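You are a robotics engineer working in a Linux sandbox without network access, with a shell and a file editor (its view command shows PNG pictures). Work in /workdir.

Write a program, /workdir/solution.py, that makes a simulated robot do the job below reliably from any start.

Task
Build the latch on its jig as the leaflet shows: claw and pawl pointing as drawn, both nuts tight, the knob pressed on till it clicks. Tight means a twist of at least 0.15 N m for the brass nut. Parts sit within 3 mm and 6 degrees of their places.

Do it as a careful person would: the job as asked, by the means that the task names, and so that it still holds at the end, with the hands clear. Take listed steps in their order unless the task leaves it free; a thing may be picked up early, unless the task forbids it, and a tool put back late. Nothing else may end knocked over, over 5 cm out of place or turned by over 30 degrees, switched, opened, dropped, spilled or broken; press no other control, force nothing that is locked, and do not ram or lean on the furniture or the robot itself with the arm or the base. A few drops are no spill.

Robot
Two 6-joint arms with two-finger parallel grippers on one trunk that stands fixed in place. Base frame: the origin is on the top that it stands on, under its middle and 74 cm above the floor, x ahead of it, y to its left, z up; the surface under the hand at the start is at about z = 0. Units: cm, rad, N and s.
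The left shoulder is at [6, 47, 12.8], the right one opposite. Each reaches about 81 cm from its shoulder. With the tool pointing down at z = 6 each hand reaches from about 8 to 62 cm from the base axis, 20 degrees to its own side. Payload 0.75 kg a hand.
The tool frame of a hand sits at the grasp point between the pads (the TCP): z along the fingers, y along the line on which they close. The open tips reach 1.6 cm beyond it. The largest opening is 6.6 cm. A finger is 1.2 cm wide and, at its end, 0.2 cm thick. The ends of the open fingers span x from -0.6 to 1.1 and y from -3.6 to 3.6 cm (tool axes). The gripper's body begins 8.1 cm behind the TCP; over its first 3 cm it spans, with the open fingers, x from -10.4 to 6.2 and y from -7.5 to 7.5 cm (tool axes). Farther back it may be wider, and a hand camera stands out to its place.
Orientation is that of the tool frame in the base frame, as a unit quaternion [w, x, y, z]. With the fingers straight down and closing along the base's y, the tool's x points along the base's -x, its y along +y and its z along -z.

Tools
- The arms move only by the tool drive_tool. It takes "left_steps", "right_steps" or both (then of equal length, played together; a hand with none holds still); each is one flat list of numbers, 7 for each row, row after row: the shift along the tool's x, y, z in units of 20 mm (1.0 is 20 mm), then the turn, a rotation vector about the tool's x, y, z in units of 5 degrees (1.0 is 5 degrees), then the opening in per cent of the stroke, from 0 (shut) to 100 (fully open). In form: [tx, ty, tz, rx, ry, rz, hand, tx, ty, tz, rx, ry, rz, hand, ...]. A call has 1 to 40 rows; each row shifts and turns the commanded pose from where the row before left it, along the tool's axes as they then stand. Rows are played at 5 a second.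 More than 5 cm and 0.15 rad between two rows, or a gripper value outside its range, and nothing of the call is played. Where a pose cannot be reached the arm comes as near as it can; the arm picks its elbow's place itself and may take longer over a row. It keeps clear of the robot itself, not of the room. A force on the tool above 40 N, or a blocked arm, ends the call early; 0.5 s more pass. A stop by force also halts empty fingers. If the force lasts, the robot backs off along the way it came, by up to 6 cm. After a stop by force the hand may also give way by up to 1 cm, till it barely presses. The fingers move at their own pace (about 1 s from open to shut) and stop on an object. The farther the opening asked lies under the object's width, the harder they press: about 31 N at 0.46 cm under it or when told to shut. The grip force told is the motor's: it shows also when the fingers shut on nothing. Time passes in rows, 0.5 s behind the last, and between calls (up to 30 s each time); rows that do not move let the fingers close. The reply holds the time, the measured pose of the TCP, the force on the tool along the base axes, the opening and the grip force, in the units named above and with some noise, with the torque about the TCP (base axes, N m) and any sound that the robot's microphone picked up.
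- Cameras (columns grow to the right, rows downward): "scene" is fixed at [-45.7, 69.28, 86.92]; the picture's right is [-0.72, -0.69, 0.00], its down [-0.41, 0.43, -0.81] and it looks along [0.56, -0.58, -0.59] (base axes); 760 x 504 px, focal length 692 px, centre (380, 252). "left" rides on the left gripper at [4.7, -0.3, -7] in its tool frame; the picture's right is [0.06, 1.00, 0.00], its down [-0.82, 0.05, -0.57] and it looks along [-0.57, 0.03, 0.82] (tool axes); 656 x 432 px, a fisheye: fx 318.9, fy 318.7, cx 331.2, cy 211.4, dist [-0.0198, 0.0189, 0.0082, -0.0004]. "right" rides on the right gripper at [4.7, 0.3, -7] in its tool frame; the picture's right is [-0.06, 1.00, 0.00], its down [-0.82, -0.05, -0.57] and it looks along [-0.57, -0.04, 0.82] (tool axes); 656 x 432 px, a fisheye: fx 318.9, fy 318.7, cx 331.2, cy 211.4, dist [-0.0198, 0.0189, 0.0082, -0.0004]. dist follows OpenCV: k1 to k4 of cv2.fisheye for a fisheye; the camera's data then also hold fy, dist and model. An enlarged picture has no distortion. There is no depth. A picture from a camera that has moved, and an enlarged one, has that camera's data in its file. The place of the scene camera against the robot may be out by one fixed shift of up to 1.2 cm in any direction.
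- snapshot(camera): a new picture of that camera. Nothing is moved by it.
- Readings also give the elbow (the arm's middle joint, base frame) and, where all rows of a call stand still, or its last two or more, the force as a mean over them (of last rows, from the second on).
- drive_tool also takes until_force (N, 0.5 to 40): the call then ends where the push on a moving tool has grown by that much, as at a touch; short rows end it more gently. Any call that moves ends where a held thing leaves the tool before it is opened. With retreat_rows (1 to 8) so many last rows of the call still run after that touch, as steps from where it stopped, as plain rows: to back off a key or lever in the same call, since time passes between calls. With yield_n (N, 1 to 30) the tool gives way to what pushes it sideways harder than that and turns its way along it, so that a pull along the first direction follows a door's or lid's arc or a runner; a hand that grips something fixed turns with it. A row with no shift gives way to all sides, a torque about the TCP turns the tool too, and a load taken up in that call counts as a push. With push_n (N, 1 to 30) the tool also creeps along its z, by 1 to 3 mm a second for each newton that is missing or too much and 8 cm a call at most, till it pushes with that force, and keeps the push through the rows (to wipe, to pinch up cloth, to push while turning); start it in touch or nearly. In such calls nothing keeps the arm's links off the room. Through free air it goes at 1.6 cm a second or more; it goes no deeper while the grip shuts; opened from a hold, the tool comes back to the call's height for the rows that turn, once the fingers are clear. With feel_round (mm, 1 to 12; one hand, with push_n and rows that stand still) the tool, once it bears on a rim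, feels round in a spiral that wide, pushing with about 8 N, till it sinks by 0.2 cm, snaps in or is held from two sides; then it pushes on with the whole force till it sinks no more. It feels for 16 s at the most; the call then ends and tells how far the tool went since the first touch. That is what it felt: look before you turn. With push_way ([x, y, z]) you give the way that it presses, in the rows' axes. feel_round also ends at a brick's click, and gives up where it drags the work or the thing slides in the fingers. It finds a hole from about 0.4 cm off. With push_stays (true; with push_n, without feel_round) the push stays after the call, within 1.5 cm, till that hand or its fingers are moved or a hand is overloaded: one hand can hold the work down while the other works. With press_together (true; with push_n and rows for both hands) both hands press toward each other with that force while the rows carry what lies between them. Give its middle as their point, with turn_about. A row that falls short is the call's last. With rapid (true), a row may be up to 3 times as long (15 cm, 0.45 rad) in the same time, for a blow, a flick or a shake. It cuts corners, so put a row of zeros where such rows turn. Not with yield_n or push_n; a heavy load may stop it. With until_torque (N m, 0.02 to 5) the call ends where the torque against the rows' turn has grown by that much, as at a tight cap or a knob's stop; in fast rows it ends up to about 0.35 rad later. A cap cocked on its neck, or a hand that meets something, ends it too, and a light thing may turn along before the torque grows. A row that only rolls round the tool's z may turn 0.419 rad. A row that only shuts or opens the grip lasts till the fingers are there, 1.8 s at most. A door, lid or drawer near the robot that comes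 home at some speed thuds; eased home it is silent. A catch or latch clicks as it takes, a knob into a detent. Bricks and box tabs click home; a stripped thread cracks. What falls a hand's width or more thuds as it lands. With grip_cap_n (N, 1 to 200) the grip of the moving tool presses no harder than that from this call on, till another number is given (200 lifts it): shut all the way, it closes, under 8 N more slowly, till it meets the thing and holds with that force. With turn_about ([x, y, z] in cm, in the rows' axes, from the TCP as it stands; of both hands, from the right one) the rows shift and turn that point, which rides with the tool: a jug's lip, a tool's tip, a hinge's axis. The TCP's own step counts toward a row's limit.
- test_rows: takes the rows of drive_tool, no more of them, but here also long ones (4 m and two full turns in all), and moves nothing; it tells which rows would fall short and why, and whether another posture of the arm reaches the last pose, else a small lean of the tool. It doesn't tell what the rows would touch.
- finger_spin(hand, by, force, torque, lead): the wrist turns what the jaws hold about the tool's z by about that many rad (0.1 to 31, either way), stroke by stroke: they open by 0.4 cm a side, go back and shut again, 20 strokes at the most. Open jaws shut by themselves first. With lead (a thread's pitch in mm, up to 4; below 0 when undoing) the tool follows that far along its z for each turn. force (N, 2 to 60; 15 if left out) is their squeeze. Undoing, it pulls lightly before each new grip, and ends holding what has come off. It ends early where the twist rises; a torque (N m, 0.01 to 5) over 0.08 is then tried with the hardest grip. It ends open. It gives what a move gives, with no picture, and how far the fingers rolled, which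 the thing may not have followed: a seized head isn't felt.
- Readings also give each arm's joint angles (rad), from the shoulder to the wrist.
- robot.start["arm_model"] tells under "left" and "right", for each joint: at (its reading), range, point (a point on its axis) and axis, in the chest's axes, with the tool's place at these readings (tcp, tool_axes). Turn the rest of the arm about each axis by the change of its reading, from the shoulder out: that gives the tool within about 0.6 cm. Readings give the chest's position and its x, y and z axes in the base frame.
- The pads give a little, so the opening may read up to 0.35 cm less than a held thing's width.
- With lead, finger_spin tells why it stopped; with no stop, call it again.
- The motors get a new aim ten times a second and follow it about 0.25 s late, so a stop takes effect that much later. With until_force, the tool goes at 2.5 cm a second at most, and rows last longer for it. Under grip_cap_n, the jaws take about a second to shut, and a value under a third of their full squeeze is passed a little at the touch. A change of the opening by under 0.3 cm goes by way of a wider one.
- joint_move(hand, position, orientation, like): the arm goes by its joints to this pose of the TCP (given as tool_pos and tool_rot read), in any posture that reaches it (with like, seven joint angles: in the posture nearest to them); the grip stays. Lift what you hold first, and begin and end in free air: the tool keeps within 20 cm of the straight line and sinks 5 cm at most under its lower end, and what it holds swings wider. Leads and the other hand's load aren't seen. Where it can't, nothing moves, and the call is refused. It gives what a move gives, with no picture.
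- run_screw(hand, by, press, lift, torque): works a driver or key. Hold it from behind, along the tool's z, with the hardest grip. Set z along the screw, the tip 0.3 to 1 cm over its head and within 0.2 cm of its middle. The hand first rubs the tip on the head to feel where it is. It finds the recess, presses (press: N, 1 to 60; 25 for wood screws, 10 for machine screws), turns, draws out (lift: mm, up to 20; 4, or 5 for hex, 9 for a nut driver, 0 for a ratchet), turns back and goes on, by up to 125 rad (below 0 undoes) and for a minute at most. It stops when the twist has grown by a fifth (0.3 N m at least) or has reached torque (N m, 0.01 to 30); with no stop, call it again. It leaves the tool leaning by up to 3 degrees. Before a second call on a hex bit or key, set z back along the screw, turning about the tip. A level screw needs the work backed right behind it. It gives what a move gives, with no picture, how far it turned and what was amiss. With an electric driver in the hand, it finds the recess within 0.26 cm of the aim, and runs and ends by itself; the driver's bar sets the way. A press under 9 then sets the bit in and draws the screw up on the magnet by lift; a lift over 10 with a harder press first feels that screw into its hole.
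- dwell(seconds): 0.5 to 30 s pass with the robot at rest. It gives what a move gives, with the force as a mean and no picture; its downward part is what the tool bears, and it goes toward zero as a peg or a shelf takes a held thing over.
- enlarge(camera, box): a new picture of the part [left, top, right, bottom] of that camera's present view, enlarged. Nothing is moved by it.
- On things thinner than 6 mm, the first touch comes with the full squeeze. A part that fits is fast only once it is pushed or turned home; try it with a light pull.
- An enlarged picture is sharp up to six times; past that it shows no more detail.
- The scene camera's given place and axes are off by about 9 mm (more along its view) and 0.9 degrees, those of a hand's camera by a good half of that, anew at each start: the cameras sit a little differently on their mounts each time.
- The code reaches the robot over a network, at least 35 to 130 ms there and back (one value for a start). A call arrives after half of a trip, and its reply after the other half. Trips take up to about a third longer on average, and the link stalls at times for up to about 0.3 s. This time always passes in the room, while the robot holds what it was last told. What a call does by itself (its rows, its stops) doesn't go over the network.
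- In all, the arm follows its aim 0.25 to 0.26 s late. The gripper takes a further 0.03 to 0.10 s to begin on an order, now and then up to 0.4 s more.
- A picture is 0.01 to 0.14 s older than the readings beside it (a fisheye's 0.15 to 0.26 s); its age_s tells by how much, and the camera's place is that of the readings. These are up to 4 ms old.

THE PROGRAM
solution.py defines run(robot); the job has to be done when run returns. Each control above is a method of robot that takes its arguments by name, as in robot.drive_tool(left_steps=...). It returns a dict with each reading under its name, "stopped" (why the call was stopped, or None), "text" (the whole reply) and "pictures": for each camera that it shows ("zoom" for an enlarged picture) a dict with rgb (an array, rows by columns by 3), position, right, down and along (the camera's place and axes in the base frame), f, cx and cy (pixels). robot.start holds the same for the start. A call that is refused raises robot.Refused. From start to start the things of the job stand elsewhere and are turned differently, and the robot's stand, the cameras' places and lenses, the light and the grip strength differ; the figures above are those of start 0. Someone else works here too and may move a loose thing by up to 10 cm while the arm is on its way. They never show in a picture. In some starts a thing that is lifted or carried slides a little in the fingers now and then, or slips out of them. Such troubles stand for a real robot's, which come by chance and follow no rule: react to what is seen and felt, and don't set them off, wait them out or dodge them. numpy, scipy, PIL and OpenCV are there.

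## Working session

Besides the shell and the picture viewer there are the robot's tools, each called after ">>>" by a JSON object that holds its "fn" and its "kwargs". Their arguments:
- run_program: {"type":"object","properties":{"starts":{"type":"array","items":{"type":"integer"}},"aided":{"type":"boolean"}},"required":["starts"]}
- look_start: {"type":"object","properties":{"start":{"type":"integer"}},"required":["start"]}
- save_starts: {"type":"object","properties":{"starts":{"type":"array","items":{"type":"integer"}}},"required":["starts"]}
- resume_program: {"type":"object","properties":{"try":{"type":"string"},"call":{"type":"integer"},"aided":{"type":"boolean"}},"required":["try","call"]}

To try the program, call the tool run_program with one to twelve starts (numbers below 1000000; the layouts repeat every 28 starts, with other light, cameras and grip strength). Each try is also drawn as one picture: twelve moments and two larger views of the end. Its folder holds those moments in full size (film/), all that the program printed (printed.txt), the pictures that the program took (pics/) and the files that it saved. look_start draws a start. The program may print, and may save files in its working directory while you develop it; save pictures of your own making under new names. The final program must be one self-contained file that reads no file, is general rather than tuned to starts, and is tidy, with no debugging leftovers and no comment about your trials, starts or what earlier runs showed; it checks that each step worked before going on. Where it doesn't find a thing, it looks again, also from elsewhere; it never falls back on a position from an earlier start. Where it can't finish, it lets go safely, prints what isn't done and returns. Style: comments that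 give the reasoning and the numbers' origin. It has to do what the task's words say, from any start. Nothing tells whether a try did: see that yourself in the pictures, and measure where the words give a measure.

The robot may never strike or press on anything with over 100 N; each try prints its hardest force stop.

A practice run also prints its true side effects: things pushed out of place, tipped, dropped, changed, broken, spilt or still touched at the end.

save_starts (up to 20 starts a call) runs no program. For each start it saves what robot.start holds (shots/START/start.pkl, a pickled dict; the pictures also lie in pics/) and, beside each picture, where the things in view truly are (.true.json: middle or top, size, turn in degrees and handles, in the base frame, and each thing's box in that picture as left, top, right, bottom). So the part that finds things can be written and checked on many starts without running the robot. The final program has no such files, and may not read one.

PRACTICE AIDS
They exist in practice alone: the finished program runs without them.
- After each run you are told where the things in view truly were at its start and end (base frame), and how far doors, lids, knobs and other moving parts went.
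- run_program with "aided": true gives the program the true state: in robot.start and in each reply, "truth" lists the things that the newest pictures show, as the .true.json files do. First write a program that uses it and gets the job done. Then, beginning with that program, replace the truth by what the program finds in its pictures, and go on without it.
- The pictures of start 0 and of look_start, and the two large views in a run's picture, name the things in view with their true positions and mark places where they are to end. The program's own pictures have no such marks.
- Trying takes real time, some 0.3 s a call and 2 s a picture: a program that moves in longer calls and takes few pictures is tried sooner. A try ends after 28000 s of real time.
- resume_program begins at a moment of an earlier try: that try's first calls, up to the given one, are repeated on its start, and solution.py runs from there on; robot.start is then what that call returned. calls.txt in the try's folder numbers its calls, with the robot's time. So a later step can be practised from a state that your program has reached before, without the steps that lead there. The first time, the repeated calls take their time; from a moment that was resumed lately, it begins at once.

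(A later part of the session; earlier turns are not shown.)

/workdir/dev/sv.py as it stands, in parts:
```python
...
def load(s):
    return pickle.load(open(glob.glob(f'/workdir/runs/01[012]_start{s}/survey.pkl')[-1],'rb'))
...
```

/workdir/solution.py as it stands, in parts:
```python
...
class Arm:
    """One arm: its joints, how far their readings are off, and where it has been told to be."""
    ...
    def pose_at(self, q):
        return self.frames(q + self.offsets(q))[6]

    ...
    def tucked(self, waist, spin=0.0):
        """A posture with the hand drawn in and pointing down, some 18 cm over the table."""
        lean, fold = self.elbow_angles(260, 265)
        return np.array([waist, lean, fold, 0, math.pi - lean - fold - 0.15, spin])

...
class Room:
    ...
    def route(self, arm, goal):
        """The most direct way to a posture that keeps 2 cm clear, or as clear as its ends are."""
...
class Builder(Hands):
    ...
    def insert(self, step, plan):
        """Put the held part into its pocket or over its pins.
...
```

>>> {"fn": "run_program", "kwargs": {"starts": [36,41,48,50,35,37], "aided": true}}

```text
start 36: the program ran to its end; ended at 1118 s after 743 calls; force stops 0; side effects: none; picture: runs/025_start36/film.png
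truly, at the start (base frame, cm): latch bracket middle [22.9, 27.6, 1.6], turned -105.0 degrees; pivot bolt middle [29.8, 12.2, 1.8], turned -69.0 degrees; pivot bolt middle [20.7, 1.8, 1.8], turned 160.0 degrees; forked claw middle [25.9, -20.1, 0.4], turned 89.0 degrees; latch pawl middle [38.6, -44.7, 1.0], turned 130.0 degrees; cover strap middle [40.8, -26.5, 1.4], turned -125.0 degrees; brass nut middle [25.0, -37.7, 0.8], turned -98.0 degrees; brass nut middle [24.4, -29.2, 0.8], turned 20.0 degrees; release knob middle [37.1, 5.9, 1.3], turned -100.0 degrees; leaflet middle [53.1, 3.7, 13.3], turned -93.0 degrees; strap rest middle [40.8, -26.5, 0.6], turned -125.0 degrees; bracket rest middle [32.3, 27.6, 0.6], turned -54.0 degrees
truly, at the end (base frame, cm): latch bracket middle [33.5, -6.9, 4.1], turned -91.0 degrees; pivot bolt middle [33.3, -10.7, 4.0], turned -95.0 degrees; pivot bolt middle [32.6, -3.9, 4.0], turned 146.0 degrees; forked claw middle [31.6, -10.5, 3.7], turned -91.0 degrees; latch pawl middle [33.9, -4.9, 4.3], turned -90.0 degrees; cover strap middle [32.9, -7.3, 4.3], turned -84.0 degrees; brass nut middle [32.6, -3.9, 5.3], turned 37.0 degrees; brass nut middle [33.3, -10.7, 5.3], turned 123.0 degrees; release knob middle [35.4, -2.1, 5.4], turned -115.0 degrees; bracket rest middle [32.3, 27.6, 0.6], turned -54.0 degrees; strap rest middle [40.8, -26.5, 0.6], turned -125.0 degrees

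start 41: the program ran to its end; ended at 1272 s after 832 calls; force stops 0; side effects: none; picture: runs/025_start41/film.png
truly, at the start (base frame, cm): latch bracket middle [38.3, 36.1, 2.3], turned 141.0 degrees; pivot bolt middle [26.9, 10.8, 1.8], turned -156.0 degrees; pivot bolt middle [26.3, 4.9, 1.8], turned 58.0 degrees; forked claw middle [39.5, -27.4, 0.4], turned -78.0 degrees; latch pawl middle [25.7, -2.1, 1.0], turned -158.0 degrees; cover strap middle [30.7, -20.0, 1.4], turned -64.0 degrees; brass nut middle [16.9, -34.0, 0.8], turned 75.0 degrees; brass nut middle [41.0, 15.4, 0.8], turned -15.0 degrees; release knob middle [30.5, 19.6, 1.3], turned 177.0 degrees; bracket rest middle [35.8, 34.1, 0.6], turned -87.0 degrees; strap rest middle [30.7, -20.0, 0.6], turned -64.0 degrees; leaflet middle [61.0, 7.4, 13.3], turned -90.0 degrees
truly, at the end (base frame, cm): latch bracket middle [38.5, 3.0, 4.1], turned -91.0 degrees; pivot bolt middle [37.6, 6.1, 4.0], turned -154.0 degrees; pivot bolt middle [38.3, -0.7, 4.0], turned 26.0 degrees; forked claw middle [36.6, -0.5, 3.7], turned -92.0 degrees; latch pawl middle [39.0, 5.2, 4.3], turned -89.0 degrees; cover strap middle [38.0, 2.7, 4.3], turned -84.0 degrees; brass nut middle [38.3, -0.7, 5.3], turned -68.0 degrees; brass nut middle [37.6, 6.1, 5.3], turned 10.0 degrees; release knob middle [40.4, 8.0, 5.4], turned 57.0 degrees; bracket rest middle [35.7, 34.2, 0.6], turned -87.0 degrees; strap rest middle [30.6, -20.1, 0.6], turned -64.0 degrees

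start 48: the program ran to its end; ended at 1085 s after 612 calls; force stops 0; side effects: none; picture: runs/025_start48/film.png
truly, at the start (base frame, cm): latch bracket middle [16.9, -1.6, 1.8], turned -23.0 degrees; pivot bolt middle [28.9, -24.8, 1.8], turned 164.0 degrees; pivot bolt middle [34.7, 1.9, 1.8], turned -73.0 degrees; forked claw middle [36.3, -13.2, 0.4], turned 132.0 degrees; latch pawl middle [46.7, -42.1, 1.0], turned -134.0 degrees; cover strap middle [33.8, -32.2, 1.4], turned -95.0 degrees; brass nut middle [17.6, -31.8, 0.8], turned 31.0 degrees; brass nut middle [17.1, -17.8, 0.8], turned -101.0 degrees; release knob middle [5.5, -15.4, 1.3], turned 89.0 degrees; strap rest middle [33.8, -32.2, 0.6], turned -95.0 degrees; leaflet middle [51.2, -11.6, 13.3], turned -89.0 degrees; bracket rest middle [22.9, 1.1, 0.6], turned -102.0 degrees
truly, at the end (base frame, cm): latch bracket middle [28.4, -11.9, 4.1], turned -90.0 degrees; pivot bolt middle [28.3, -15.7, 4.0], turned 27.0 degrees; forked claw middle [26.6, -15.5, 3.7], turned -92.0 degrees; latch pawl middle [28.9, -9.9, 4.3], turned -87.0 degrees; cover strap middle [27.9, -12.3, 4.3], turned -84.0 degrees; brass nut middle [28.3, -15.7, 5.3], turned -131.0 degrees; brass nut middle [27.6, -8.9, 5.3], turned -98.0 degrees; release knob middle [30.3, -7.0, 5.4], turned 149.0 degrees; strap rest middle [33.8, -32.2, 0.6], turned -95.0 degrees; leaflet middle [51.8, -11.3, 13.3], turned -88.0 degrees

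start 50: the program ran to its end; ended at 1194 s after 751 calls; force stops 1, the hardest at 41 N; side effects: none; picture: runs/025_start50/film.png
truly, at the start (base frame, cm): latch bracket middle [36.6, 23.9, 1.7], turned 35.0 degrees; pivot bolt middle [24.0, 15.1, 1.8], turned -162.0 degrees; pivot bolt middle [45.9, 10.8, 1.8], turned -172.0 degrees; forked claw middle [50.1, -21.6, 0.4], turned -9.0 degrees; latch pawl middle [36.7, -9.9, 1.0], turned -77.0 degrees; cover strap middle [34.4, -23.9, 1.4], turned -62.0 degrees; brass nut middle [22.6, 3.4, 0.8], turned -53.0 degrees; brass nut middle [13.2, -7.4, 0.8], turned -112.0 degrees; release knob middle [49.2, -27.5, 1.3], turned -94.0 degrees; bracket rest middle [40.0, 30.1, 0.6], turned -115.0 degrees; strap rest middle [34.4, -23.9, 0.6], turned -62.0 degrees; leaflet middle [60.3, 5.3, 13.3], turned -86.0 degrees
truly, at the end (base frame, cm): latch bracket middle [38.5, 8.1, 4.1], turned -90.0 degrees; pivot bolt middle [37.6, 11.1, 4.0], turned -34.0 degrees; pivot bolt middle [38.3, 4.3, 4.0], turned -94.0 degrees; forked claw middle [36.6, 4.5, 3.7], turned -91.0 degrees; latch pawl middle [38.9, 10.1, 4.3], turned -90.0 degrees; cover strap middle [38.0, 7.7, 4.3], turned 96.0 degrees; brass nut middle [37.6, 11.1, 5.3], turned -63.0 degrees; brass nut middle [38.3, 4.3, 5.3], turned -163.0 degrees; release knob middle [40.4, 12.9, 5.4], turned 164.0 degrees; bracket rest middle [40.0, 30.1, 0.6], turned -116.0 degrees; strap rest middle [34.4, -23.9, 0.6], turned -62.0 degrees

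start 35: the program ran to its end; ended at 1109 s after 693 calls; force stops 0; side effects: none; picture: runs/025_start35/film.png
truly, at the start (base frame, cm): latch bracket middle [21.3, 10.9, 1.1], turned -50.0 degrees; pivot bolt middle [34.8, 3.8, 1.8], turned 23.0 degrees; pivot bolt middle [46.3, -10.5, 1.8], turned -155.0 degrees; forked claw middle [28.8, -29.4, 0.4], turned -172.0 degrees; latch pawl middle [44.5, -44.4, 1.0], turned -70.0 degrees; cover strap middle [40.3, -22.4, 1.4], turned -99.0 degrees; brass nut middle [42.1, 4.8, 0.8], turned -164.0 degrees; brass nut middle [19.3, -16.5, 0.8], turned 171.0 degrees; release knob middle [45.9, -22.3, 1.3], turned -175.0 degrees; strap rest middle [40.3, -22.4, 0.6], turned -99.0 degrees; bracket rest middle [30.9, 17.8, 0.6], turned -91.0 degrees; leaflet middle [61.1, -7.4, 13.3], turned -86.0 degrees
truly, at the end (base frame, cm): latch bracket middle [38.5, -6.9, 4.1], turned -90.0 degrees; pivot bolt middle [38.3, -10.7, 4.0], turned -93.0 degrees; pivot bolt middle [37.6, -3.9, 4.0], turned 146.0 degrees; forked claw middle [36.5, -10.5, 3.7], turned -90.0 degrees; latch pawl middle [38.9, -4.9, 4.3], turned -89.0 degrees; cover strap middle [37.9, -7.3, 4.3], turned 96.0 degrees; brass nut middle [38.3, -10.7, 5.3], turned 2.0 degrees; brass nut middle [37.6, -3.9, 5.3], turned 119.0 degrees; release knob middle [40.4, -2.1, 5.4], turned -100.0 degrees; strap rest middle [40.3, -22.5, 0.6], turned -99.0 degrees; bracket rest middle [30.9, 17.8, 0.6], turned -91.0 degrees

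start 37: the program ran to its end; ended at 550 s after 569 calls; force stops 0; side effects: none; picture: runs/025_start37/film.png
truly, at the start (base frame, cm): latch bracket middle [18.9, 23.2, 2.3], turned -91.0 degrees; pivot bolt middle [29.7, 20.2, 1.8], turned -67.0 degrees; pivot bolt middle [9.8, 4.8, 1.8], turned -102.0 degrees; forked claw middle [37.3, 11.2, 0.4], turned 45.0 degrees; latch pawl middle [15.5, -11.5, 1.0], turned 173.0 degrees; cover strap middle [29.7, -15.4, 1.4], turned -99.0 degrees; brass nut middle [17.6, 7.2, 0.8], turned -131.0 degrees; brass nut middle [15.8, -27.1, 0.8], turned -159.0 degrees; release knob middle [13.7, -1.3, 1.3], turned 115.0 degrees; leaflet middle [52.5, 4.7, 13.3], turned -90.0 degrees; strap rest middle [29.7, -15.4, 0.6], turned -99.0 degrees; bracket rest middle [14.7, 24.2, 0.6], turned -65.0 degrees
truly, at the end (base frame, cm): latch bracket middle [18.9, 23.2, 2.3], turned -91.0 degrees; pivot bolt middle [27.6, 6.1, 4.0], turned -150.0 degrees; pivot bolt middle [28.3, -0.7, 4.0], turned -30.0 degrees; forked claw middle [37.3, 11.2, 0.4], turned 45.0 degrees; latch pawl middle [15.5, -11.5, 1.0], turned 173.0 degrees; cover strap middle [29.7, -15.4, 1.4], turned -99.0 degrees; brass nut middle [17.6, 7.2, 0.8], turned -131.0 degrees; brass nut middle [15.8, -27.1, 0.8], turned -159.0 degrees; release knob middle [13.7, -1.3, 1.3], turned 115.0 degrees; bracket rest middle [14.7, 24.2, 0.6], turned -65.0 degrees; strap rest middle [29.7, -15.4, 0.6], turned -99.0 degrees
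Not done: no grip is free for the bracket. Not fitted: bracket, pawl, claw, strap, left nut, right nut, knob.
```

```bash
cd /workdir; grep -n -E "RECOVER|RELAY|FAILED|STRAIGHTEN|heard|! call|STRAYED|END|Trace" runs/025_start37/log.txt | head -40; for s in 36 41 48 50 35; do echo == $s; grep -E "RECOVER|RELAY|FAILED|STRAIGHTEN|heard|! call|STRAYED|END" runs/025_start$s/log.txt | cut -c1-220; done
```

```text
42:  121 STRAYED bolt 0.44 0.71
46:  127 STRAYED bolt 0.71 0.82
99:  188 STRAYED bolt 0.78 0.83
118:  201 STRAYED bolt 0.83 0.88
304:  341 RECOVER Trouble('the right bolt does not go in')
305:  353 STRAYED bolt 0.75 0.83
361:  415 STRAYED bolt 0.87 0.92
375:  424 STRAYED bolt 0.80 0.86
446:  514 RECOVER Trouble('no grip is free for the bracket')
447:  514 RECOVER Trouble('no grip is free for the bracket')
448:  514 RECOVER Trouble('no grip is free for the bracket')
449:  514 RECOVER Trouble('no grip is free for the bracket')
450:  514 RECOVER Trouble('no grip is free for the bracket')
451:  514 RECOVER Trouble('no grip is free for the bracket')
452:  514 RECOVER Trouble('no grip is free for the bracket')
453:  514 RECOVER Trouble('no grip is free for the bracket')
454:  514 RECOVER Trouble('no grip is free for the bracket')
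455:  514 Traceback (most recent call last):
475:  514 FAILED no grip is free for the bracket
476:  550 END wall 733 cpu 166
== 36
   12   ! call 5 drive_tool stopped in row 24 (left hand): the arm was blocked; the commanded pose is now the measured one | left joints allow a turn about the tool's z of: [0.0, 0.0] / stops so far: 1 / stopped in row 2
   17   ! call 7 drive_tool stopped in row 13 (left hand): the arm was blocked; the commanded pose is now the measured one | left joints allow a turn about the tool's z of: [0.0, 0.0] / stops so far: 2 / stopped in row 1
   19   ! call 9 drive_tool None | left hand out of reach, approached as far as the arm can: row 1 (row 1: joint 3, 5 at its end (1 is at the shoulder); short by 2.3 cm and 0.035 rad) / left joints allow a turn about the
   19 RECOVER Trouble('the left arm fell short')
   22   ! call 12 drive_tool None | left hand out of reach, approached as far as the arm can: row 1 (row 1: joint 3, 5 at its end (1 is at the shoulder); short by 2.2 cm and 0.035 rad) / left joints allow a turn about th
   22 RECOVER Trouble('the left arm fell short')
   24   ! call 15 drive_tool None | left hand out of reach, approached as far as the arm can: row 1 (row 1: joint 5 at its end (1 is at the shoulder); short by 2.1 cm and 0.017 rad) / left joints allow a turn about the t
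   24 RECOVER Trouble('the left arm fell short')
   27   ! call 18 drive_tool None | left hand out of reach, approached as far as the arm can: row 1 (row 1: joint 3, 5 at its end (1 is at the shoulder); short by 2.1 cm and 0.017 rad) / left joints allow a turn about th
   27 RECOVER Trouble('the left arm fell short')
  282 STRAYED bolt 0.80 0.91
  463 STRAYED pawl 0.82 0.89
  526 STRAYED claw 0.71 0.90
  805   ! call 539 drive_tool stopped in row 7 (right hand): the torque grew by the amount asked; the commanded pose is now the measured one | right joints allow a turn about the tool's z of: [3.491, -2.443] / stops so f
  986   ! call 668 drive_tool stopped in row 6 (right hand): the torque grew by the amount asked; the commanded pose is now the measured one | right joints allow a turn about the tool's z of: [4.189, -1.745] / stops so f
 1083   ! call 730 drive_tool None | left joints allow a turn about the tool's z of: [5.236, -0.698] / heard: snap / stops so far: 2
 1105 STRAYED pawl 0.79 0.84
 1118 END wall 1529 cpu 188
== 41
  302 STRAYED bracket 0.88 0.92
  432 RECOVER Trouble('the bracket does not go in')
  626 STRAYED pawl 0.82 0.88
  958   ! call 633 drive_tool stopped in row 6 (left hand): the torque grew by the amount asked; the commanded pose is now the measured one | left joints allow a turn about the tool's z of: [4.189, -1.745] / stopped in r
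 1143   ! call 753 drive_tool stopped in row 5 (right hand): the torque grew by the amount asked; the commanded pose is now the measured one | right joints allow a turn about the tool's z of: [4.538, -1.396] / stopped in
 1207 STRAYED knob 0.63 0.90
 1239   ! call 820 drive_tool None | left joints allow a turn about the tool's z of: [0.698, -5.236] / heard: snap
 1272 END wall 1690 cpu 178
== 48
   86 RELAY claw right 3.22 0.44 [166.64 113.76   0.  ] 0.01 0.00
  111 RECOVER Missing('the claw is lost from sight')
  140 RELAY claw right 10.62 0.25 [162.54 125.49   8.4 ] 179.18 180.00
  155 RECOVER Missing('the claw is lost from sight')
  173 RELAY claw right 12.44 1.78 [137.07 145.15  42.39] 179.88 75.00
  215 STRAYED claw 0.65 0.85
  260 STRAYED bolt 0.85 0.93
  399 STRAYED bracket 0.43 0.87
  402 STRAYED bracket 0.83 0.87
  459 STRAYED pawl 0.78 0.83
  470 STRAYED pawl 0.42 0.88
  784   ! call 424 drive_tool stopped in row 5 (right hand): the torque grew by the amount asked; the commanded pose is now the measured one | right joints allow a turn about the tool's z of: [4.712, -1.222] / stopped in
  985   ! call 551 drive_tool stopped in row 4 (right hand): the torque grew by the amount asked; the commanded pose is now the measured one | right joints allow a turn about the tool's z of: [4.712, -1.396] / stopped in
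 1060   ! call 600 drive_tool None | right joints allow a turn about the tool's z of: [2.269, -3.665] / heard: snap
 1085 END wall 1464 cpu 195
== 50
  317 RELAY pawl right 1.08 0.00 [127.03  15.98   0.  ] 0.01 0.00
  352 STRAYED pawl 0.84 0.61
  358 STRAYED pawl 0.62 0.88
  519 STRAIGHTEN claw -4.18
  794   ! call 509 drive_tool stopped in row 6 (left hand): the torque grew by the amount asked; the commanded pose is now the measured one | left joints allow a turn about the tool's z of: [4.363, -1.571] / stopped in r
  970   ! call 615 drive_tool stopped in row 5 (left hand): the torque grew by the amount asked; the commanded pose is now the measured one | left joints allow a turn about the tool's z of: [4.363, -1.745] / stopped in r
 1035 STRAYED knob 0.86 0.91
 1091   ! call 700 drive_tool stopped in row 3 (right hand): the force on the tool passed its limit at 41 N (the readings are from after the stop); the commanded pose is now the measured one | right joints allow a turn a
 1091 RECOVER Stopped('stopped in row 3 (right hand): the force on the tool passed its limit at 41 N (the readings are from after the stop); the commanded pose is now the measured one')
 1104   ! call 704 drive_tool stopped in row 34 (right hand): the held thing left the tool; the commanded pose is now the measured one | right joints allow a turn about the tool's z of: [2.269, -3.665] / heard: thud / st
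 1104 RECOVER Missing('the knob is lost from sight')
 1172   ! call 740 drive_tool None | left joints allow a turn about the tool's z of: [4.363, -1.571] / heard: snap / stops so far: 1, the hardest at 41 N
 1194 END wall 1580 cpu 166
== 35
  276 RELAY bracket left 1.71 0.00 [175.26  21.55   0.  ] 0.49 0.00
  424 STRAYED pawl 0.77 0.83
  539 STRAYED strap 0.77 0.88
  725   ! call 419 drive_tool stopped in row 5 (right hand): the torque grew by the amount asked; the commanded pose is now the measured one | right joints allow a turn about the tool's z of: [4.189, -1.745] / stopped in
  754 RELAY right nut left 0.78 0.11 [205.   0.   0.] 0.02 0.00
  772 RECOVER Missing('the nut is lost from sight')
  796 RELAY right nut left 1.42 0.44 [205.   0.   0.] 0.07 0.00
 1013   ! call 634 drive_tool stopped in row 6 (right hand): the torque grew by the amount asked; the commanded pose is now the measured one | right joints allow a turn about the tool's z of: [4.189, -1.745] / stopped in
 1081   ! call 681 drive_tool None | right joints allow a turn about the tool's z of: [5.585, -0.349] / heard: snap
 1108 END wall 1381 cpu 172
```

```bash
cd /workdir && sed -n 1,22p runs/025_start36/log.txt | cut -c1-420; echo; sed -n 1,12p runs/025_start36/calls.txt | cut -c1-300; python3 - <<'EOF'
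import pickle,numpy as np
np.set_printoptions(precision=2,suppress=True,linewidth=200)
M=pickle.load(open('/workdir/runs/025_start36/moves.pkl','rb'))
for m in M[:14]: print(m[0],m[1],m[2],'aim',m[4],'q',m[6],m[16])
EOF
```

```text
    4   v1 r fingers ok sup 0.99 shown 0.85 sur 2 [2.41 4.21 1.85] [-0.03 -0.17  0.68] post 0.98 
   12   ! call 5 drive_tool stopped in row 24 (left hand): the arm was blocked; the commanded pose is now the measured one | left joints allow a turn about the tool's z of: [0.0, 0.0] / stops so far: 1 / stopped in row 24 (left hand): the arm was blocked; the commanded pose is now the measured one
   17   ! call 7 drive_tool stopped in row 13 (left hand): the arm was blocked; the commanded pose is now the measured one | left joints allow a turn about the tool's z of: [0.0, 0.0] / stops so far: 2 / stopped in row 13 (left hand): the arm was blocked; the commanded pose is now the measured one
   19   ! call 9 drive_tool None | left hand out of reach, approached as far as the arm can: row 1 (row 1: joint 3, 5 at its end (1 is at the shoulder); short by 2.3 cm and 0.035 rad) / left joints allow a turn about the tool's z of: [2.967, -2.967] / stops so far: 2
   19 RECOVER Trouble('the left arm fell short')
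   19   v2 r fingers ok sup 0.99 shown 0.86 sur 1 [ 0.15 -0.08 -0.34] [-0.08 -0.1   0.28] post 0.98 
   22   ! call 12 drive_tool None | left hand out of reach, approached as far as the arm can: row 1 (row 1: joint 3, 5 at its end (1 is at the shoulder); short by 2.2 cm and 0.035 rad) / left joints allow a turn about the tool's z of: [2.967, -2.967] / stops so far: 2
   22 RECOVER Trouble('the left arm fell short')
   22   v3 r fingers ok sup 0.99 shown 0.85 sur 1 [-0.04 -0.03 -0.16] [-0.04 -0.04  0.17] post 0.99 
   24   ! call 15 drive_tool None | left hand out of reach, approached as far as the arm can: row 1 (row 1: joint 5 at its end (1 is at the shoulder); short by 2.1 cm and 0.017 rad) / left joints allow a turn about the tool's z of: [2.967, -2.967] / stops so far: 2
   24 RECOVER Trouble('the left arm fell short')
   24   v4 r fingers ok sup 0.98 shown 0.85 sur 0 [-0.04 -0.03 -0.11] [-0.03 -0.02  0.12] post 0.99 
   27   ! call 18 drive_tool None | left hand out of reach, approached as far as the arm can: row 1 (row 1: joint 3, 5 at its end (1 is at the shoulder); short by 2.1 cm and 0.017 rad) / left joints allow a turn about the tool's z of: [2.967, -2.967] / stops so far: 2
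   27 RECOVER Trouble('the left arm fell short')
   27   v5 r fingers ok sup 0.98 shown 0.85 sur 0 [-0.04 -0.02 -0.09] [-0.02 -0.01  0.1 ] post 0.98 
   32   v6 l fingers ok sup 0.96 shown 0.85 sur 1 [-1.04 -2.79 -0.22] [ 0.23  0.22 -0.05] post 0.95 
   37 patch jig 0.00 0.00 0.87 1.00
   37   v7 l jig ok sup 0.88 shown 1.00 sur 0 [-1.88  3.77  5.6 ] [-0.82 -0.45 -0.01] post 0.88 
   40   v8 l jig ok sup 0.78 shown 1.00 sur 2 [-3.91 -0.85 -0.69] [-0.26  0.17  0.08] post 0.75 
   43   v9 l jig ok sup 0.85 shown 1.00 sur 1 [-0.62 -0.49 -0.08] [-0.16  0.22 -0.05] post 0.86 
   47   v10 l jig ok sup 0.91 shown 0.95 sur 0 [-0.04  0.17  0.24] [-0.    0.07  0.01] post 0.90 
   58   v11 r jig ok sup 0.88 shown 1.00 sur 2 [-3.41 11.89  4.56] [ 1.91 -0.15  1.71] post 0.67 

1 0.8 s joint_move
2 4.4 s drive_tool
3 4.5 s enlarge
4 6.2 s joint_move
5 12.2 s drive_tool
6 13.3 s joint_move
7 17.0 s drive_tool
8 18.2 s joint_move
9 19.0 s drive_tool
10 19.1 s enlarge
11 20.9 s joint_move
12 21.6 s drive_tool
right 4.4 13 aim [-0.   -0.34  2.02  0.    1.29 -0.  ] q [-0.   -0.32  2.02 -0.    1.29 -0.  ] [ 349.7 -471.   196.2]
left 12.2 22 aim [ 0.06  0.91  0.03 -0.02  2.21  0.05] q [ 0.06  0.94  0.04 -0.02  2.21  0.05] [575.62 442.17 228.14]
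left 17.0 11 aim [ 0.05  0.91  0.04 -0.02  2.21  0.04] q [ 0.05  0.93  0.05 -0.02  2.21  0.04] [575.76 445.79 227.84]
left 19.0 11 aim [ 0.05  0.89  0.05 -0.02  2.2   0.04] q [ 0.05  0.92  0.05 -0.02  2.2   0.04] [574.67 445.85 233.32]
left 21.6 11 aim [ 0.05  0.87  0.08 -0.02  2.19  0.04] q [ 0.05  0.89  0.09 -0.02  2.19  0.04] [573.55 445.94 239.17]
left 24.1 11 aim [ 0.05  0.86  0.07 -0.02  2.19  0.04] q [ 0.05  0.88  0.08 -0.02  2.19  0.04] [572.5  445.83 245.69]
left 26.8 10 aim [ 0.05  0.85  0.1  -0.02  2.18  0.04] q [ 0.05  0.87  0.11 -0.02  2.18  0.04] [573.45 445.97 242.18]
left 31.7 11 aim [-0.   -0.34  2.02  0.    1.29 -0.  ] q [-0.01 -0.32  2.02  0.01  1.29 -0.01] [350.  471.4 195.9]
left 36.9 18 aim [ 1.07  0.19  1.17  0.    1.86 -0.04] q [ 1.07  0.19  1.18  0.    1.86 -0.04] [246.9 125.6 270.8]
left 40.1 4 aim [ 1.1   0.57  0.74 -0.    1.89 -0.06] q [ 1.1   0.55  0.8   0.    1.86 -0.06] [278.05  36.4  213.56]
left 42.9 6 aim [ 1.06  0.82  0.55 -0.05  1.81 -0.6 ] q [ 1.06  0.83  0.55 -0.05  1.81 -0.6 ] [333.83   0.6  141.04]
left 46.8 12 aim [1.16 0.82 0.54 0.06 1.82 0.58] q [1.16 0.84 0.54 0.06 1.83 0.57] [265.38 -31.42 138.33]
left 53.5 26 aim [-0.   -0.34  2.01 -0.01  1.3  -0.  ] q [-0.   -0.33  2.02 -0.01  1.29 -0.  ] [345.5  473.75 194.62]
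right 57.6 15 aim [ 0.98  0.06  1.52 -0.    1.64 -0.06] q [ 0.98  0.07  1.53  0.    1.64 -0.07] [ 261.4 -170.8  214.7]
```

View /workdir/runs/025_start36/film.png

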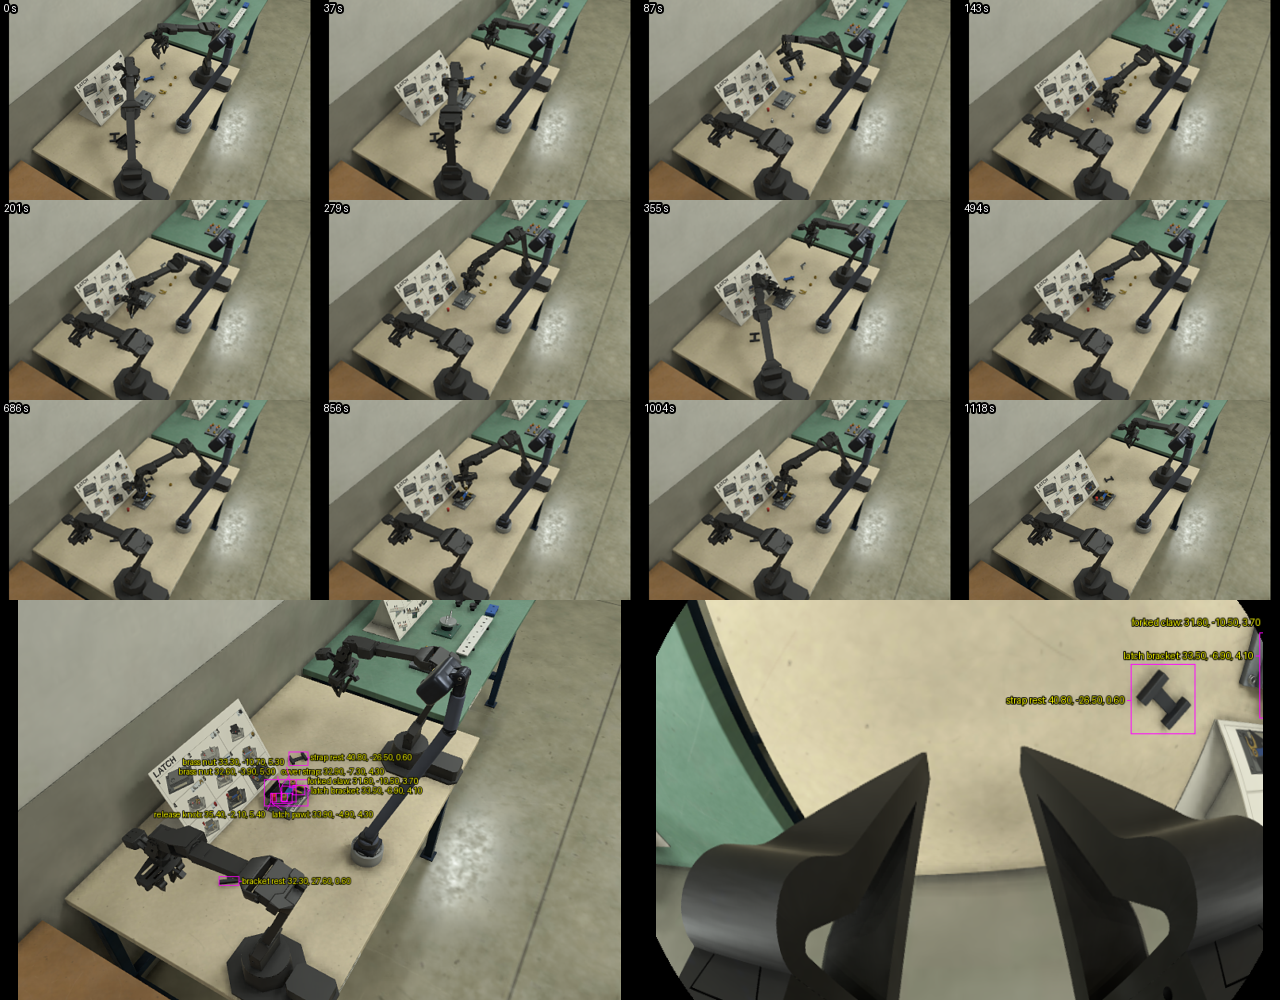

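```bash
cd /workdir && ls shots | sort -n | tr '\n' ' '; python3 - <<'EOF'
import sys; sys.path.insert(0,'/workdir')
import pickle,numpy as np,glob,os
import solution as S
for d in sorted(os.listdir('shots'),key=int):
    class R:
        Refused=Exception
        start=pickle.load(open('shots/%s/start.pkl'%d,'rb'))
    A=[S.Arm(R,s) for s in ('left','right')]
    print(d,[ (a.q.round(2).tolist(),a.told[:3,3].round().tolist()) for a in A], 'bend %.3f'%A[0].bend)
print(R.start['arm_model']['left']['range'])
EOF
```

```text
0 1 2 3 4 5 6 7 8 9 10 11 12 13 14 15 16 17 18 19 20 21 22 23 24 25 26 27 0 [([0.95, 0.54, 0.82, -0.0, 1.8, 0.95], [347.0, 65.0, 218.0]), ([0.56, -0.03, 1.47, 0.0, 1.71, 0.56], [352.0, -285.0, 269.0])] bend 0.196
1 [([0.9, 0.24, 1.29, -0.0, 1.63, 0.9], [325.0, 136.0, 218.0]), ([0.91, 0.3, 1.21, 0.0, 1.66, 0.9], [330.0, -122.0, 219.0])] bend 0.196
2 [([0.74, 0.22, 1.31, -0.0, 1.62, 0.73], [373.0, 187.0, 219.0]), ([0.92, 0.34, 1.14, 0.0, 1.68, 0.91], [335.0, -110.0, 219.0])] bend 0.196
3 [([1.11, 0.66, 0.6, 0.0, 1.89, 1.1], [288.0, 9.0, 218.0]), ([0.06, -0.24, 1.69, -0.0, 1.7, 0.06], [342.0, -454.0, 270.0])] bend 0.196
4 [([0.72, 0.18, 1.38, 0.0, 1.6, 0.72], [366.0, 200.0, 219.0]), ([0.91, 0.33, 1.01, -0.0, 1.82, 0.91], [331.0, -121.0, 263.0])] bend 0.196
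5 [([0.72, 0.18, 1.37, 0.0, 1.61, 0.72], [366.0, 199.0, 219.0]), ([1.06, 0.35, 0.95, 0.0, 1.86, 1.06], [276.0, -82.0, 271.0])] bend 0.196
6 [([-0.0, -0.06, 1.73, 0.0, 1.49, -0.0], [396.0, 471.0, 203.0]), ([0.63, -0.19, 1.4, -0.0, 1.95, 0.63], [285.0, -306.0, 342.0])] bend 0.196
7 [([0.97, 0.63, 0.66, -0.0, 1.86, 0.96], [348.0, 49.0, 218.0]), ([0.47, -0.13, 1.61, -0.0, 1.67, 0.47], [343.0, -329.0, 260.0])] bend 0.196
8 [([1.12, 0.7, 0.53, 0.0, 1.92, 1.11], [288.0, 4.0, 217.0]), ([0.64, -0.2, 1.53, -0.0, 1.82, 0.63], [293.0, -298.0, 304.0])] bend 0.196
9 [([0.57, 0.12, 1.45, 0.0, 1.59, 0.56], [391.0, 259.0, 219.0]), ([0.98, 0.73, 0.49, -0.0, 1.95, 0.97], [351.0, -37.0, 217.0])] bend 0.196
10 [([0.98, 0.69, 0.55, -0.0, 1.92, 0.97], [350.0, 40.0, 217.0]), ([0.4, -0.09, 1.43, -0.0, 1.82, 0.39], [355.0, -347.0, 302.0])] bend 0.196
11 [([1.11, 0.67, 0.6, 0.0, 1.89, 1.11], [288.0, 9.0, 217.0]), ([0.67, -0.03, 1.64, -0.0, 1.55, 0.67], [332.0, -254.0, 220.0])] bend 0.196
12 [([0.0, -0.07, 1.56, -0.0, 1.66, 0.0], [396.0, 469.0, 255.0]), ([0.29, -0.43, 1.88, -0.0, 1.7, 0.29], [275.0, -407.0, 261.0])] bend 0.196
13 [([0.7, 0.1, 1.4, 0.0, 1.65, 0.7], [354.0, 220.0, 241.0]), ([0.94, 0.45, 0.97, -0.0, 1.74, 0.93], [342.0, -86.0, 218.0])] bend 0.196
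14 [([1.06, 0.33, 0.96, -0.0, 1.87, 1.05], [275.0, 88.0, 275.0]), ([0.87, 0.06, 1.36, -0.0, 1.73, 0.86], [300.0, -186.0, 269.0])] bend 0.196
15 [([0.94, 0.45, 0.97, -0.0, 1.74, 0.93], [342.0, 85.0, 218.0]), ([0.89, 0.18, 1.37, -0.0, 1.61, 0.88], [318.0, -152.0, 219.0])] bend 0.196
16 [([0.93, 0.43, 0.86, -0.0, 1.87, 0.92], [338.0, 98.0, 259.0]), ([0.88, 0.18, 1.15, 0.0, 1.83, 0.88], [314.0, -161.0, 286.0])] bend 0.196
17 [([0.93, 0.43, 1.0, -0.0, 1.72, 0.93], [341.0, 90.0, 218.0]), ([0.86, -0.02, 1.35, -0.0, 1.82, 0.85], [285.0, -210.0, 300.0])] bend 0.196
18 [([0.89, 0.18, 1.37, -0.0, 1.61, 0.88], [318.0, 152.0, 219.0]), ([1.05, 0.22, 1.12, 0.0, 1.81, 1.04], [266.0, -111.0, 275.0])] bend 0.196
19 [([0.95, 0.53, 0.84, -0.0, 1.79, 0.95], [346.0, 67.0, 217.0]), ([0.87, 0.08, 1.33, -0.0, 1.75, 0.87], [302.0, -183.0, 273.0])] bend 0.196
20 [([0.0, -0.07, 1.73, -0.0, 1.49, 0.0], [395.0, 469.0, 203.0]), ([0.15, -0.35, 1.61, -0.0, 1.89, 0.15], [295.0, -434.0, 322.0])] bend 0.196
21 [([0.0, -0.07, 1.61, -0.0, 1.62, 0.0], [396.0, 470.0, 241.0]), ([0.11, -0.15, 1.68, -0.0, 1.62, 0.11], [369.0, -437.0, 247.0])] bend 0.196
22 [([0.89, 0.21, 1.11, -0.0, 1.84, 0.88], [318.0, 155.0, 284.0]), ([0.92, 0.33, 1.08, -0.0, 1.74, 0.91], [333.0, -115.0, 239.0])] bend 0.196
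23 [([0.89, 0.22, 1.2, 0.0, 1.74, 0.89], [322.0, 146.0, 255.0]), ([0.87, 0.08, 1.35, 0.0, 1.72, 0.87], [304.0, -179.0, 263.0])] bend 0.196
24 [([0.92, 0.34, 1.14, 0.0, 1.68, 0.91], [334.0, 112.0, 218.0]), ([0.87, 0.06, 1.33, 0.0, 1.76, 0.86], [298.0, -188.0, 278.0])] bend 0.196
25 [([0.92, 0.37, 1.1, -0.0, 1.69, 0.92], [336.0, 104.0, 218.0]), ([0.88, 0.14, 1.42, 0.0, 1.59, 0.87], [314.0, -161.0, 220.0])] bend 0.196
26 [([0.39, -0.15, 1.54, -0.0, 1.77, 0.39], [343.0, 354.0, 288.0]), ([1.1, 0.58, 0.76, 0.0, 1.83, 1.1], [288.0, -23.0, 218.0])] bend 0.196
27 [([1.11, 0.63, 0.66, -0.0, 1.87, 1.1], [287.0, 13.0, 218.0]), ([0.47, -0.28, 1.78, 0.0, 1.65, 0.46], [303.0, -348.0, 254.0])] bend 0.196
[[-3.05433, 3.05433], [-1.81514, 1.22173], [0.0, 0.0], [0.03491, 3.10669], [-3.05433, 3.05433], [-1.8326, 2.19911], [-3.05433, 3.05433]]
```

>>> {"fn": "save_starts", "kwargs": {"starts": [36,64,92,120,148,37,65,29,30,31,32,33,34,38,39,40]}}

```text
shots/36: start.pkl, pics/000_scene.true.json, pics/000_right.true.json, pics/000_left.true.json
shots/64: start.pkl, pics/000_scene.true.json, pics/000_right.true.json, pics/000_left.true.json
shots/92: start.pkl, pics/000_scene.true.json, pics/000_right.true.json, pics/000_left.true.json
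shots/120: start.pkl, pics/000_scene.true.json, pics/000_right.true.json, pics/000_left.true.json
shots/148: start.pkl, pics/000_scene.true.json, pics/000_right.true.json, pics/000_left.true.json
shots/37: start.pkl, pics/000_scene.true.json, pics/000_right.true.json, pics/000_left.true.json
shots/65: start.pkl, pics/000_scene.true.json, pics/000_right.true.json, pics/000_left.true.json
shots/29: start.pkl, pics/000_scene.true.json, pics/000_right.true.json, pics/000_left.true.json
shots/30: start.pkl, pics/000_scene.true.json, pics/000_right.true.json, pics/000_left.true.json
shots/31: start.pkl, pics/000_scene.true.json, pics/000_right.true.json, pics/000_left.true.json
shots/32: start.pkl, pics/000_scene.true.json, pics/000_right.true.json, pics/000_left.true.json
shots/33: start.pkl, pics/000_scene.true.json, pics/000_right.true.json, pics/000_left.true.json
shots/34: start.pkl, pics/000_scene.true.json, pics/000_right.true.json, pics/000_left.true.json
shots/38: start.pkl, pics/000_scene.true.json, pics/000_right.true.json, pics/000_left.true.json
shots/39: start.pkl, pics/000_scene.true.json, pics/000_right.true.json, pics/000_left.true.json
shots/40: start.pkl, pics/000_scene.true.json, pics/000_right.true.json, pics/000_left.true.json
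```

```bash
cd /workdir && python3 - <<'EOF'
import sys; sys.path.insert(0,'/workdir')
import pickle,numpy as np,glob,os
import solution as S
for d in [8,36,64,92,120,148,9,37,65,29,30,31,32,33,34,38,39,40]:
    class R:
        Refused=Exception
        start=pickle.load(open('shots/%s/start.pkl'%d,'rb'))
    A=[S.Arm(R,s) for s in ('left','right')]
    print(d,[ (a.q.round(2).tolist(),a.told[:3,3].round().tolist()) for a in A], A[0].shoulder.round())
class R:
    Refused=Exception
    start=pickle.load(open('shots/36/start.pkl','rb'))
b=S.Builder(R)
a=b.arms[0]
print(R.start['left_joint angles'])
for q in b.route(a,a.tucked(0)): print(q.round(2), a.pose_at(q)[:3,3].round())
EOF
cat runs/025_start36/printed.txt | head; ls runs/025_start36 | head -30
```

```text
8 [([1.12, 0.7, 0.53, 0.0, 1.92, 1.11], [288.0, 4.0, 217.0]), ([0.64, -0.2, 1.53, -0.0, 1.82, 0.63], [293.0, -298.0, 304.0])] [ 60. 470. 128.]
36 [([0.99, 0.92, 0.17, 0.0, 2.1, 0.98], [353.0, 26.0, 204.0]), ([0.66, -0.1, 1.58, -0.0, 1.67, 0.65], [317.0, -272.0, 259.0])] [ 60. 470. 128.]
64 [([1.08, 0.51, 0.71, -0.0, 1.94, 1.08], [284.0, 48.0, 263.0]), ([0.86, -0.05, 1.31, -0.0, 1.9, 0.85], [274.0, -224.0, 324.0])] [ 60. 470. 128.]
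92 [([1.1, 0.6, 0.72, -0.0, 1.84, 1.1], [287.0, 19.0, 218.0]), ([0.54, -0.04, 1.58, 0.0, 1.62, 0.53], [356.0, -294.0, 241.0])] [ 60. 470. 128.]
120 [([0.98, 0.74, 0.45, -0.0, 1.96, 0.98], [351.0, 35.0, 218.0]), ([0.6, 0.05, 1.54, 0.0, 1.57, 0.6], [367.0, -259.0, 220.0])] [ 60. 470. 128.]
148 [([1.1, 0.6, 0.71, -0.0, 1.84, 1.1], [287.0, 18.0, 218.0]), ([0.36, -0.06, 1.51, 0.0, 1.71, 0.36], [374.0, -351.0, 269.0])] [ 60. 470. 128.]
9 [([0.57, 0.12, 1.45, 0.0, 1.59, 0.56], [391.0, 259.0, 219.0]), ([0.98, 0.73, 0.49, -0.0, 1.95, 0.97], [351.0, -37.0, 217.0])] [ 60. 470. 128.]
37 [([0.85, -0.05, 1.32, -0.0, 1.89, 0.85], [276.0, 222.0, 320.0]), ([0.98, 0.69, 0.55, -0.0, 1.91, 0.97], [350.0, -41.0, 217.0])] [ 60. 470. 128.]
65 [([0.68, 0.01, 1.59, 0.0, 1.56, 0.68], [339.0, 244.0, 219.0]), ([0.95, 0.52, 0.86, -0.0, 1.78, 0.94], [346.0, -70.0, 218.0])] [ 60. 470. 128.]
29 [([0.9, 0.23, 1.31, 0.0, 1.62, 0.89], [323.0, 140.0, 219.0]), ([0.89, 0.15, 1.4, 0.0, 1.59, 0.88], [315.0, -158.0, 219.0])] [ 60. 470. 128.]
30 [([0.73, 0.21, 1.32, -0.0, 1.62, 0.73], [371.0, 190.0, 219.0]), ([0.94, 0.44, 0.99, 0.0, 1.73, 0.93], [341.0, -87.0, 218.0])] [ 60. 470. 128.]
31 [([1.11, 0.64, 0.65, 0.0, 1.87, 1.1], [288.0, 13.0, 218.0]), ([0.57, -0.13, 1.51, -0.0, 1.77, 0.56], [324.0, -302.0, 290.0])] [ 60. 470. 128.]
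32 [([0.89, 0.18, 1.36, 0.0, 1.61, 0.88], [319.0, 151.0, 219.0]), ([1.05, 0.23, 1.12, 0.0, 1.8, 1.04], [267.0, -108.0, 270.0])] [ 60. 470. 128.]
33 [([0.71, 0.12, 1.45, 0.0, 1.58, 0.71], [357.0, 215.0, 220.0]), ([0.92, 0.35, 1.13, -0.0, 1.68, 0.91], [336.0, -109.0, 218.0])] [ 60. 470. 128.]
34 [([1.12, 0.7, 0.55, 0.0, 1.92, 1.11], [288.0, 4.0, 217.0]), ([0.63, -0.16, 1.36, -0.0, 1.96, 0.63], [292.0, -300.0, 343.0])] [ 60. 470. 128.]
38 [([0.99, 0.84, 0.26, -0.0, 2.05, 0.98], [351.0, 28.0, 217.0]), ([0.86, -0.07, 1.31, 0.0, 1.92, 0.85], [270.0, -229.0, 329.0])] [ 60. 470. 128.]
39 [([1.11, 0.64, 0.65, -0.0, 1.87, 1.1], [288.0, 13.0, 218.0]), ([0.86, -0.03, 1.36, -0.0, 1.82, 0.85], [282.0, -213.0, 301.0])] [ 60. 470. 128.]
40 [([0.0, -0.07, 1.57, -0.0, 1.66, 0.0], [396.0, 470.0, 253.0]), ([0.49, -0.43, 1.89, -0.0, 1.69, 0.48], [260.0, -365.0, 258.0])] [ 60. 470. 128.]
[0.988, 0.918, 0.0, 0.166, 0.002, 2.098, 0.983]
[0.94 0.7  0.59 0.   1.89 0.94] [365.  48. 203.]
[0.9  0.61 0.75 0.   1.8  0.89] [377.  71. 203.]
[0.85 0.54 0.87 0.   1.74 0.85] [388.  94. 202.]
[0.81 0.48 0.98 0.   1.69 0.8 ] [397. 117. 202.]
[0.76 0.42 1.07 0.   1.65 0.76] [404. 140. 201.]
[0.72 0.37 1.15 0.   1.61 0.71] [410. 163. 201.]
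[0.67 0.32 1.23 0.   1.57 0.67] [415. 186. 200.]
[0.63 0.27 1.3  0.   1.54 0.63] [419. 209. 200.]
[0.58 0.23 1.37 0.   1.51 0.58] [421. 231. 199.]
[0.54 0.18 1.43 0.   1.48 0.54] [422. 253. 199.]
[0.49 0.14 1.49 0.   1.45 0.49] [422. 275. 199.]
[0.45 0.1  1.55 0.   1.43 0.45] [420. 296. 198.]
[0.4  0.05 1.61 0.   1.41 0.4 ] [417. 317. 198.]
[0.36 0.01 1.66 0.   1.39 0.36] [414. 337. 198.]
[ 0.31 -0.03  1.71  0.    1.37  0.31] [409. 356. 197.]
[ 0.27 -0.07  1.76  0.    1.35  0.27] [403. 375. 197.]
[ 0.22 -0.11  1.81  0.    1.34  0.22] [396. 393. 197.]
[ 0.18 -0.15  1.85  0.    1.33  0.18] [388. 410. 196.]
[ 0.13 -0.19  1.9   0.    1.31  0.13] [380. 426. 196.]
[ 0.09 -0.24  1.94  0.    1.31  0.09] [371. 442. 196.]
[ 0.04 -0.28  1.98  0.    1.3   0.04] [361. 456. 196.]
[ 0.   -0.32  2.02  0.    1.29  0.  ] [350. 470. 195.]
calls.txt
cp_bearings.pkl
cp_bracket.pkl
cp_claw.pkl
cp_knob.pkl
cp_left_bolt.pkl
cp_left_nut.pkl
cp_pawl.pkl
cp_right_bolt.pkl
cp_right_nut.pkl
cp_strap.pkl
film
film.png
log.txt
moves.pkl
pics
printed.txt
solution.py
v001.jpg
v002.jpg
v003.jpg
v004.jpg
v005.jpg
v006.jpg
v007.jpg
v008.jpg
v009.jpg
v010.jpg
v011.jpg
v012.jpg
```

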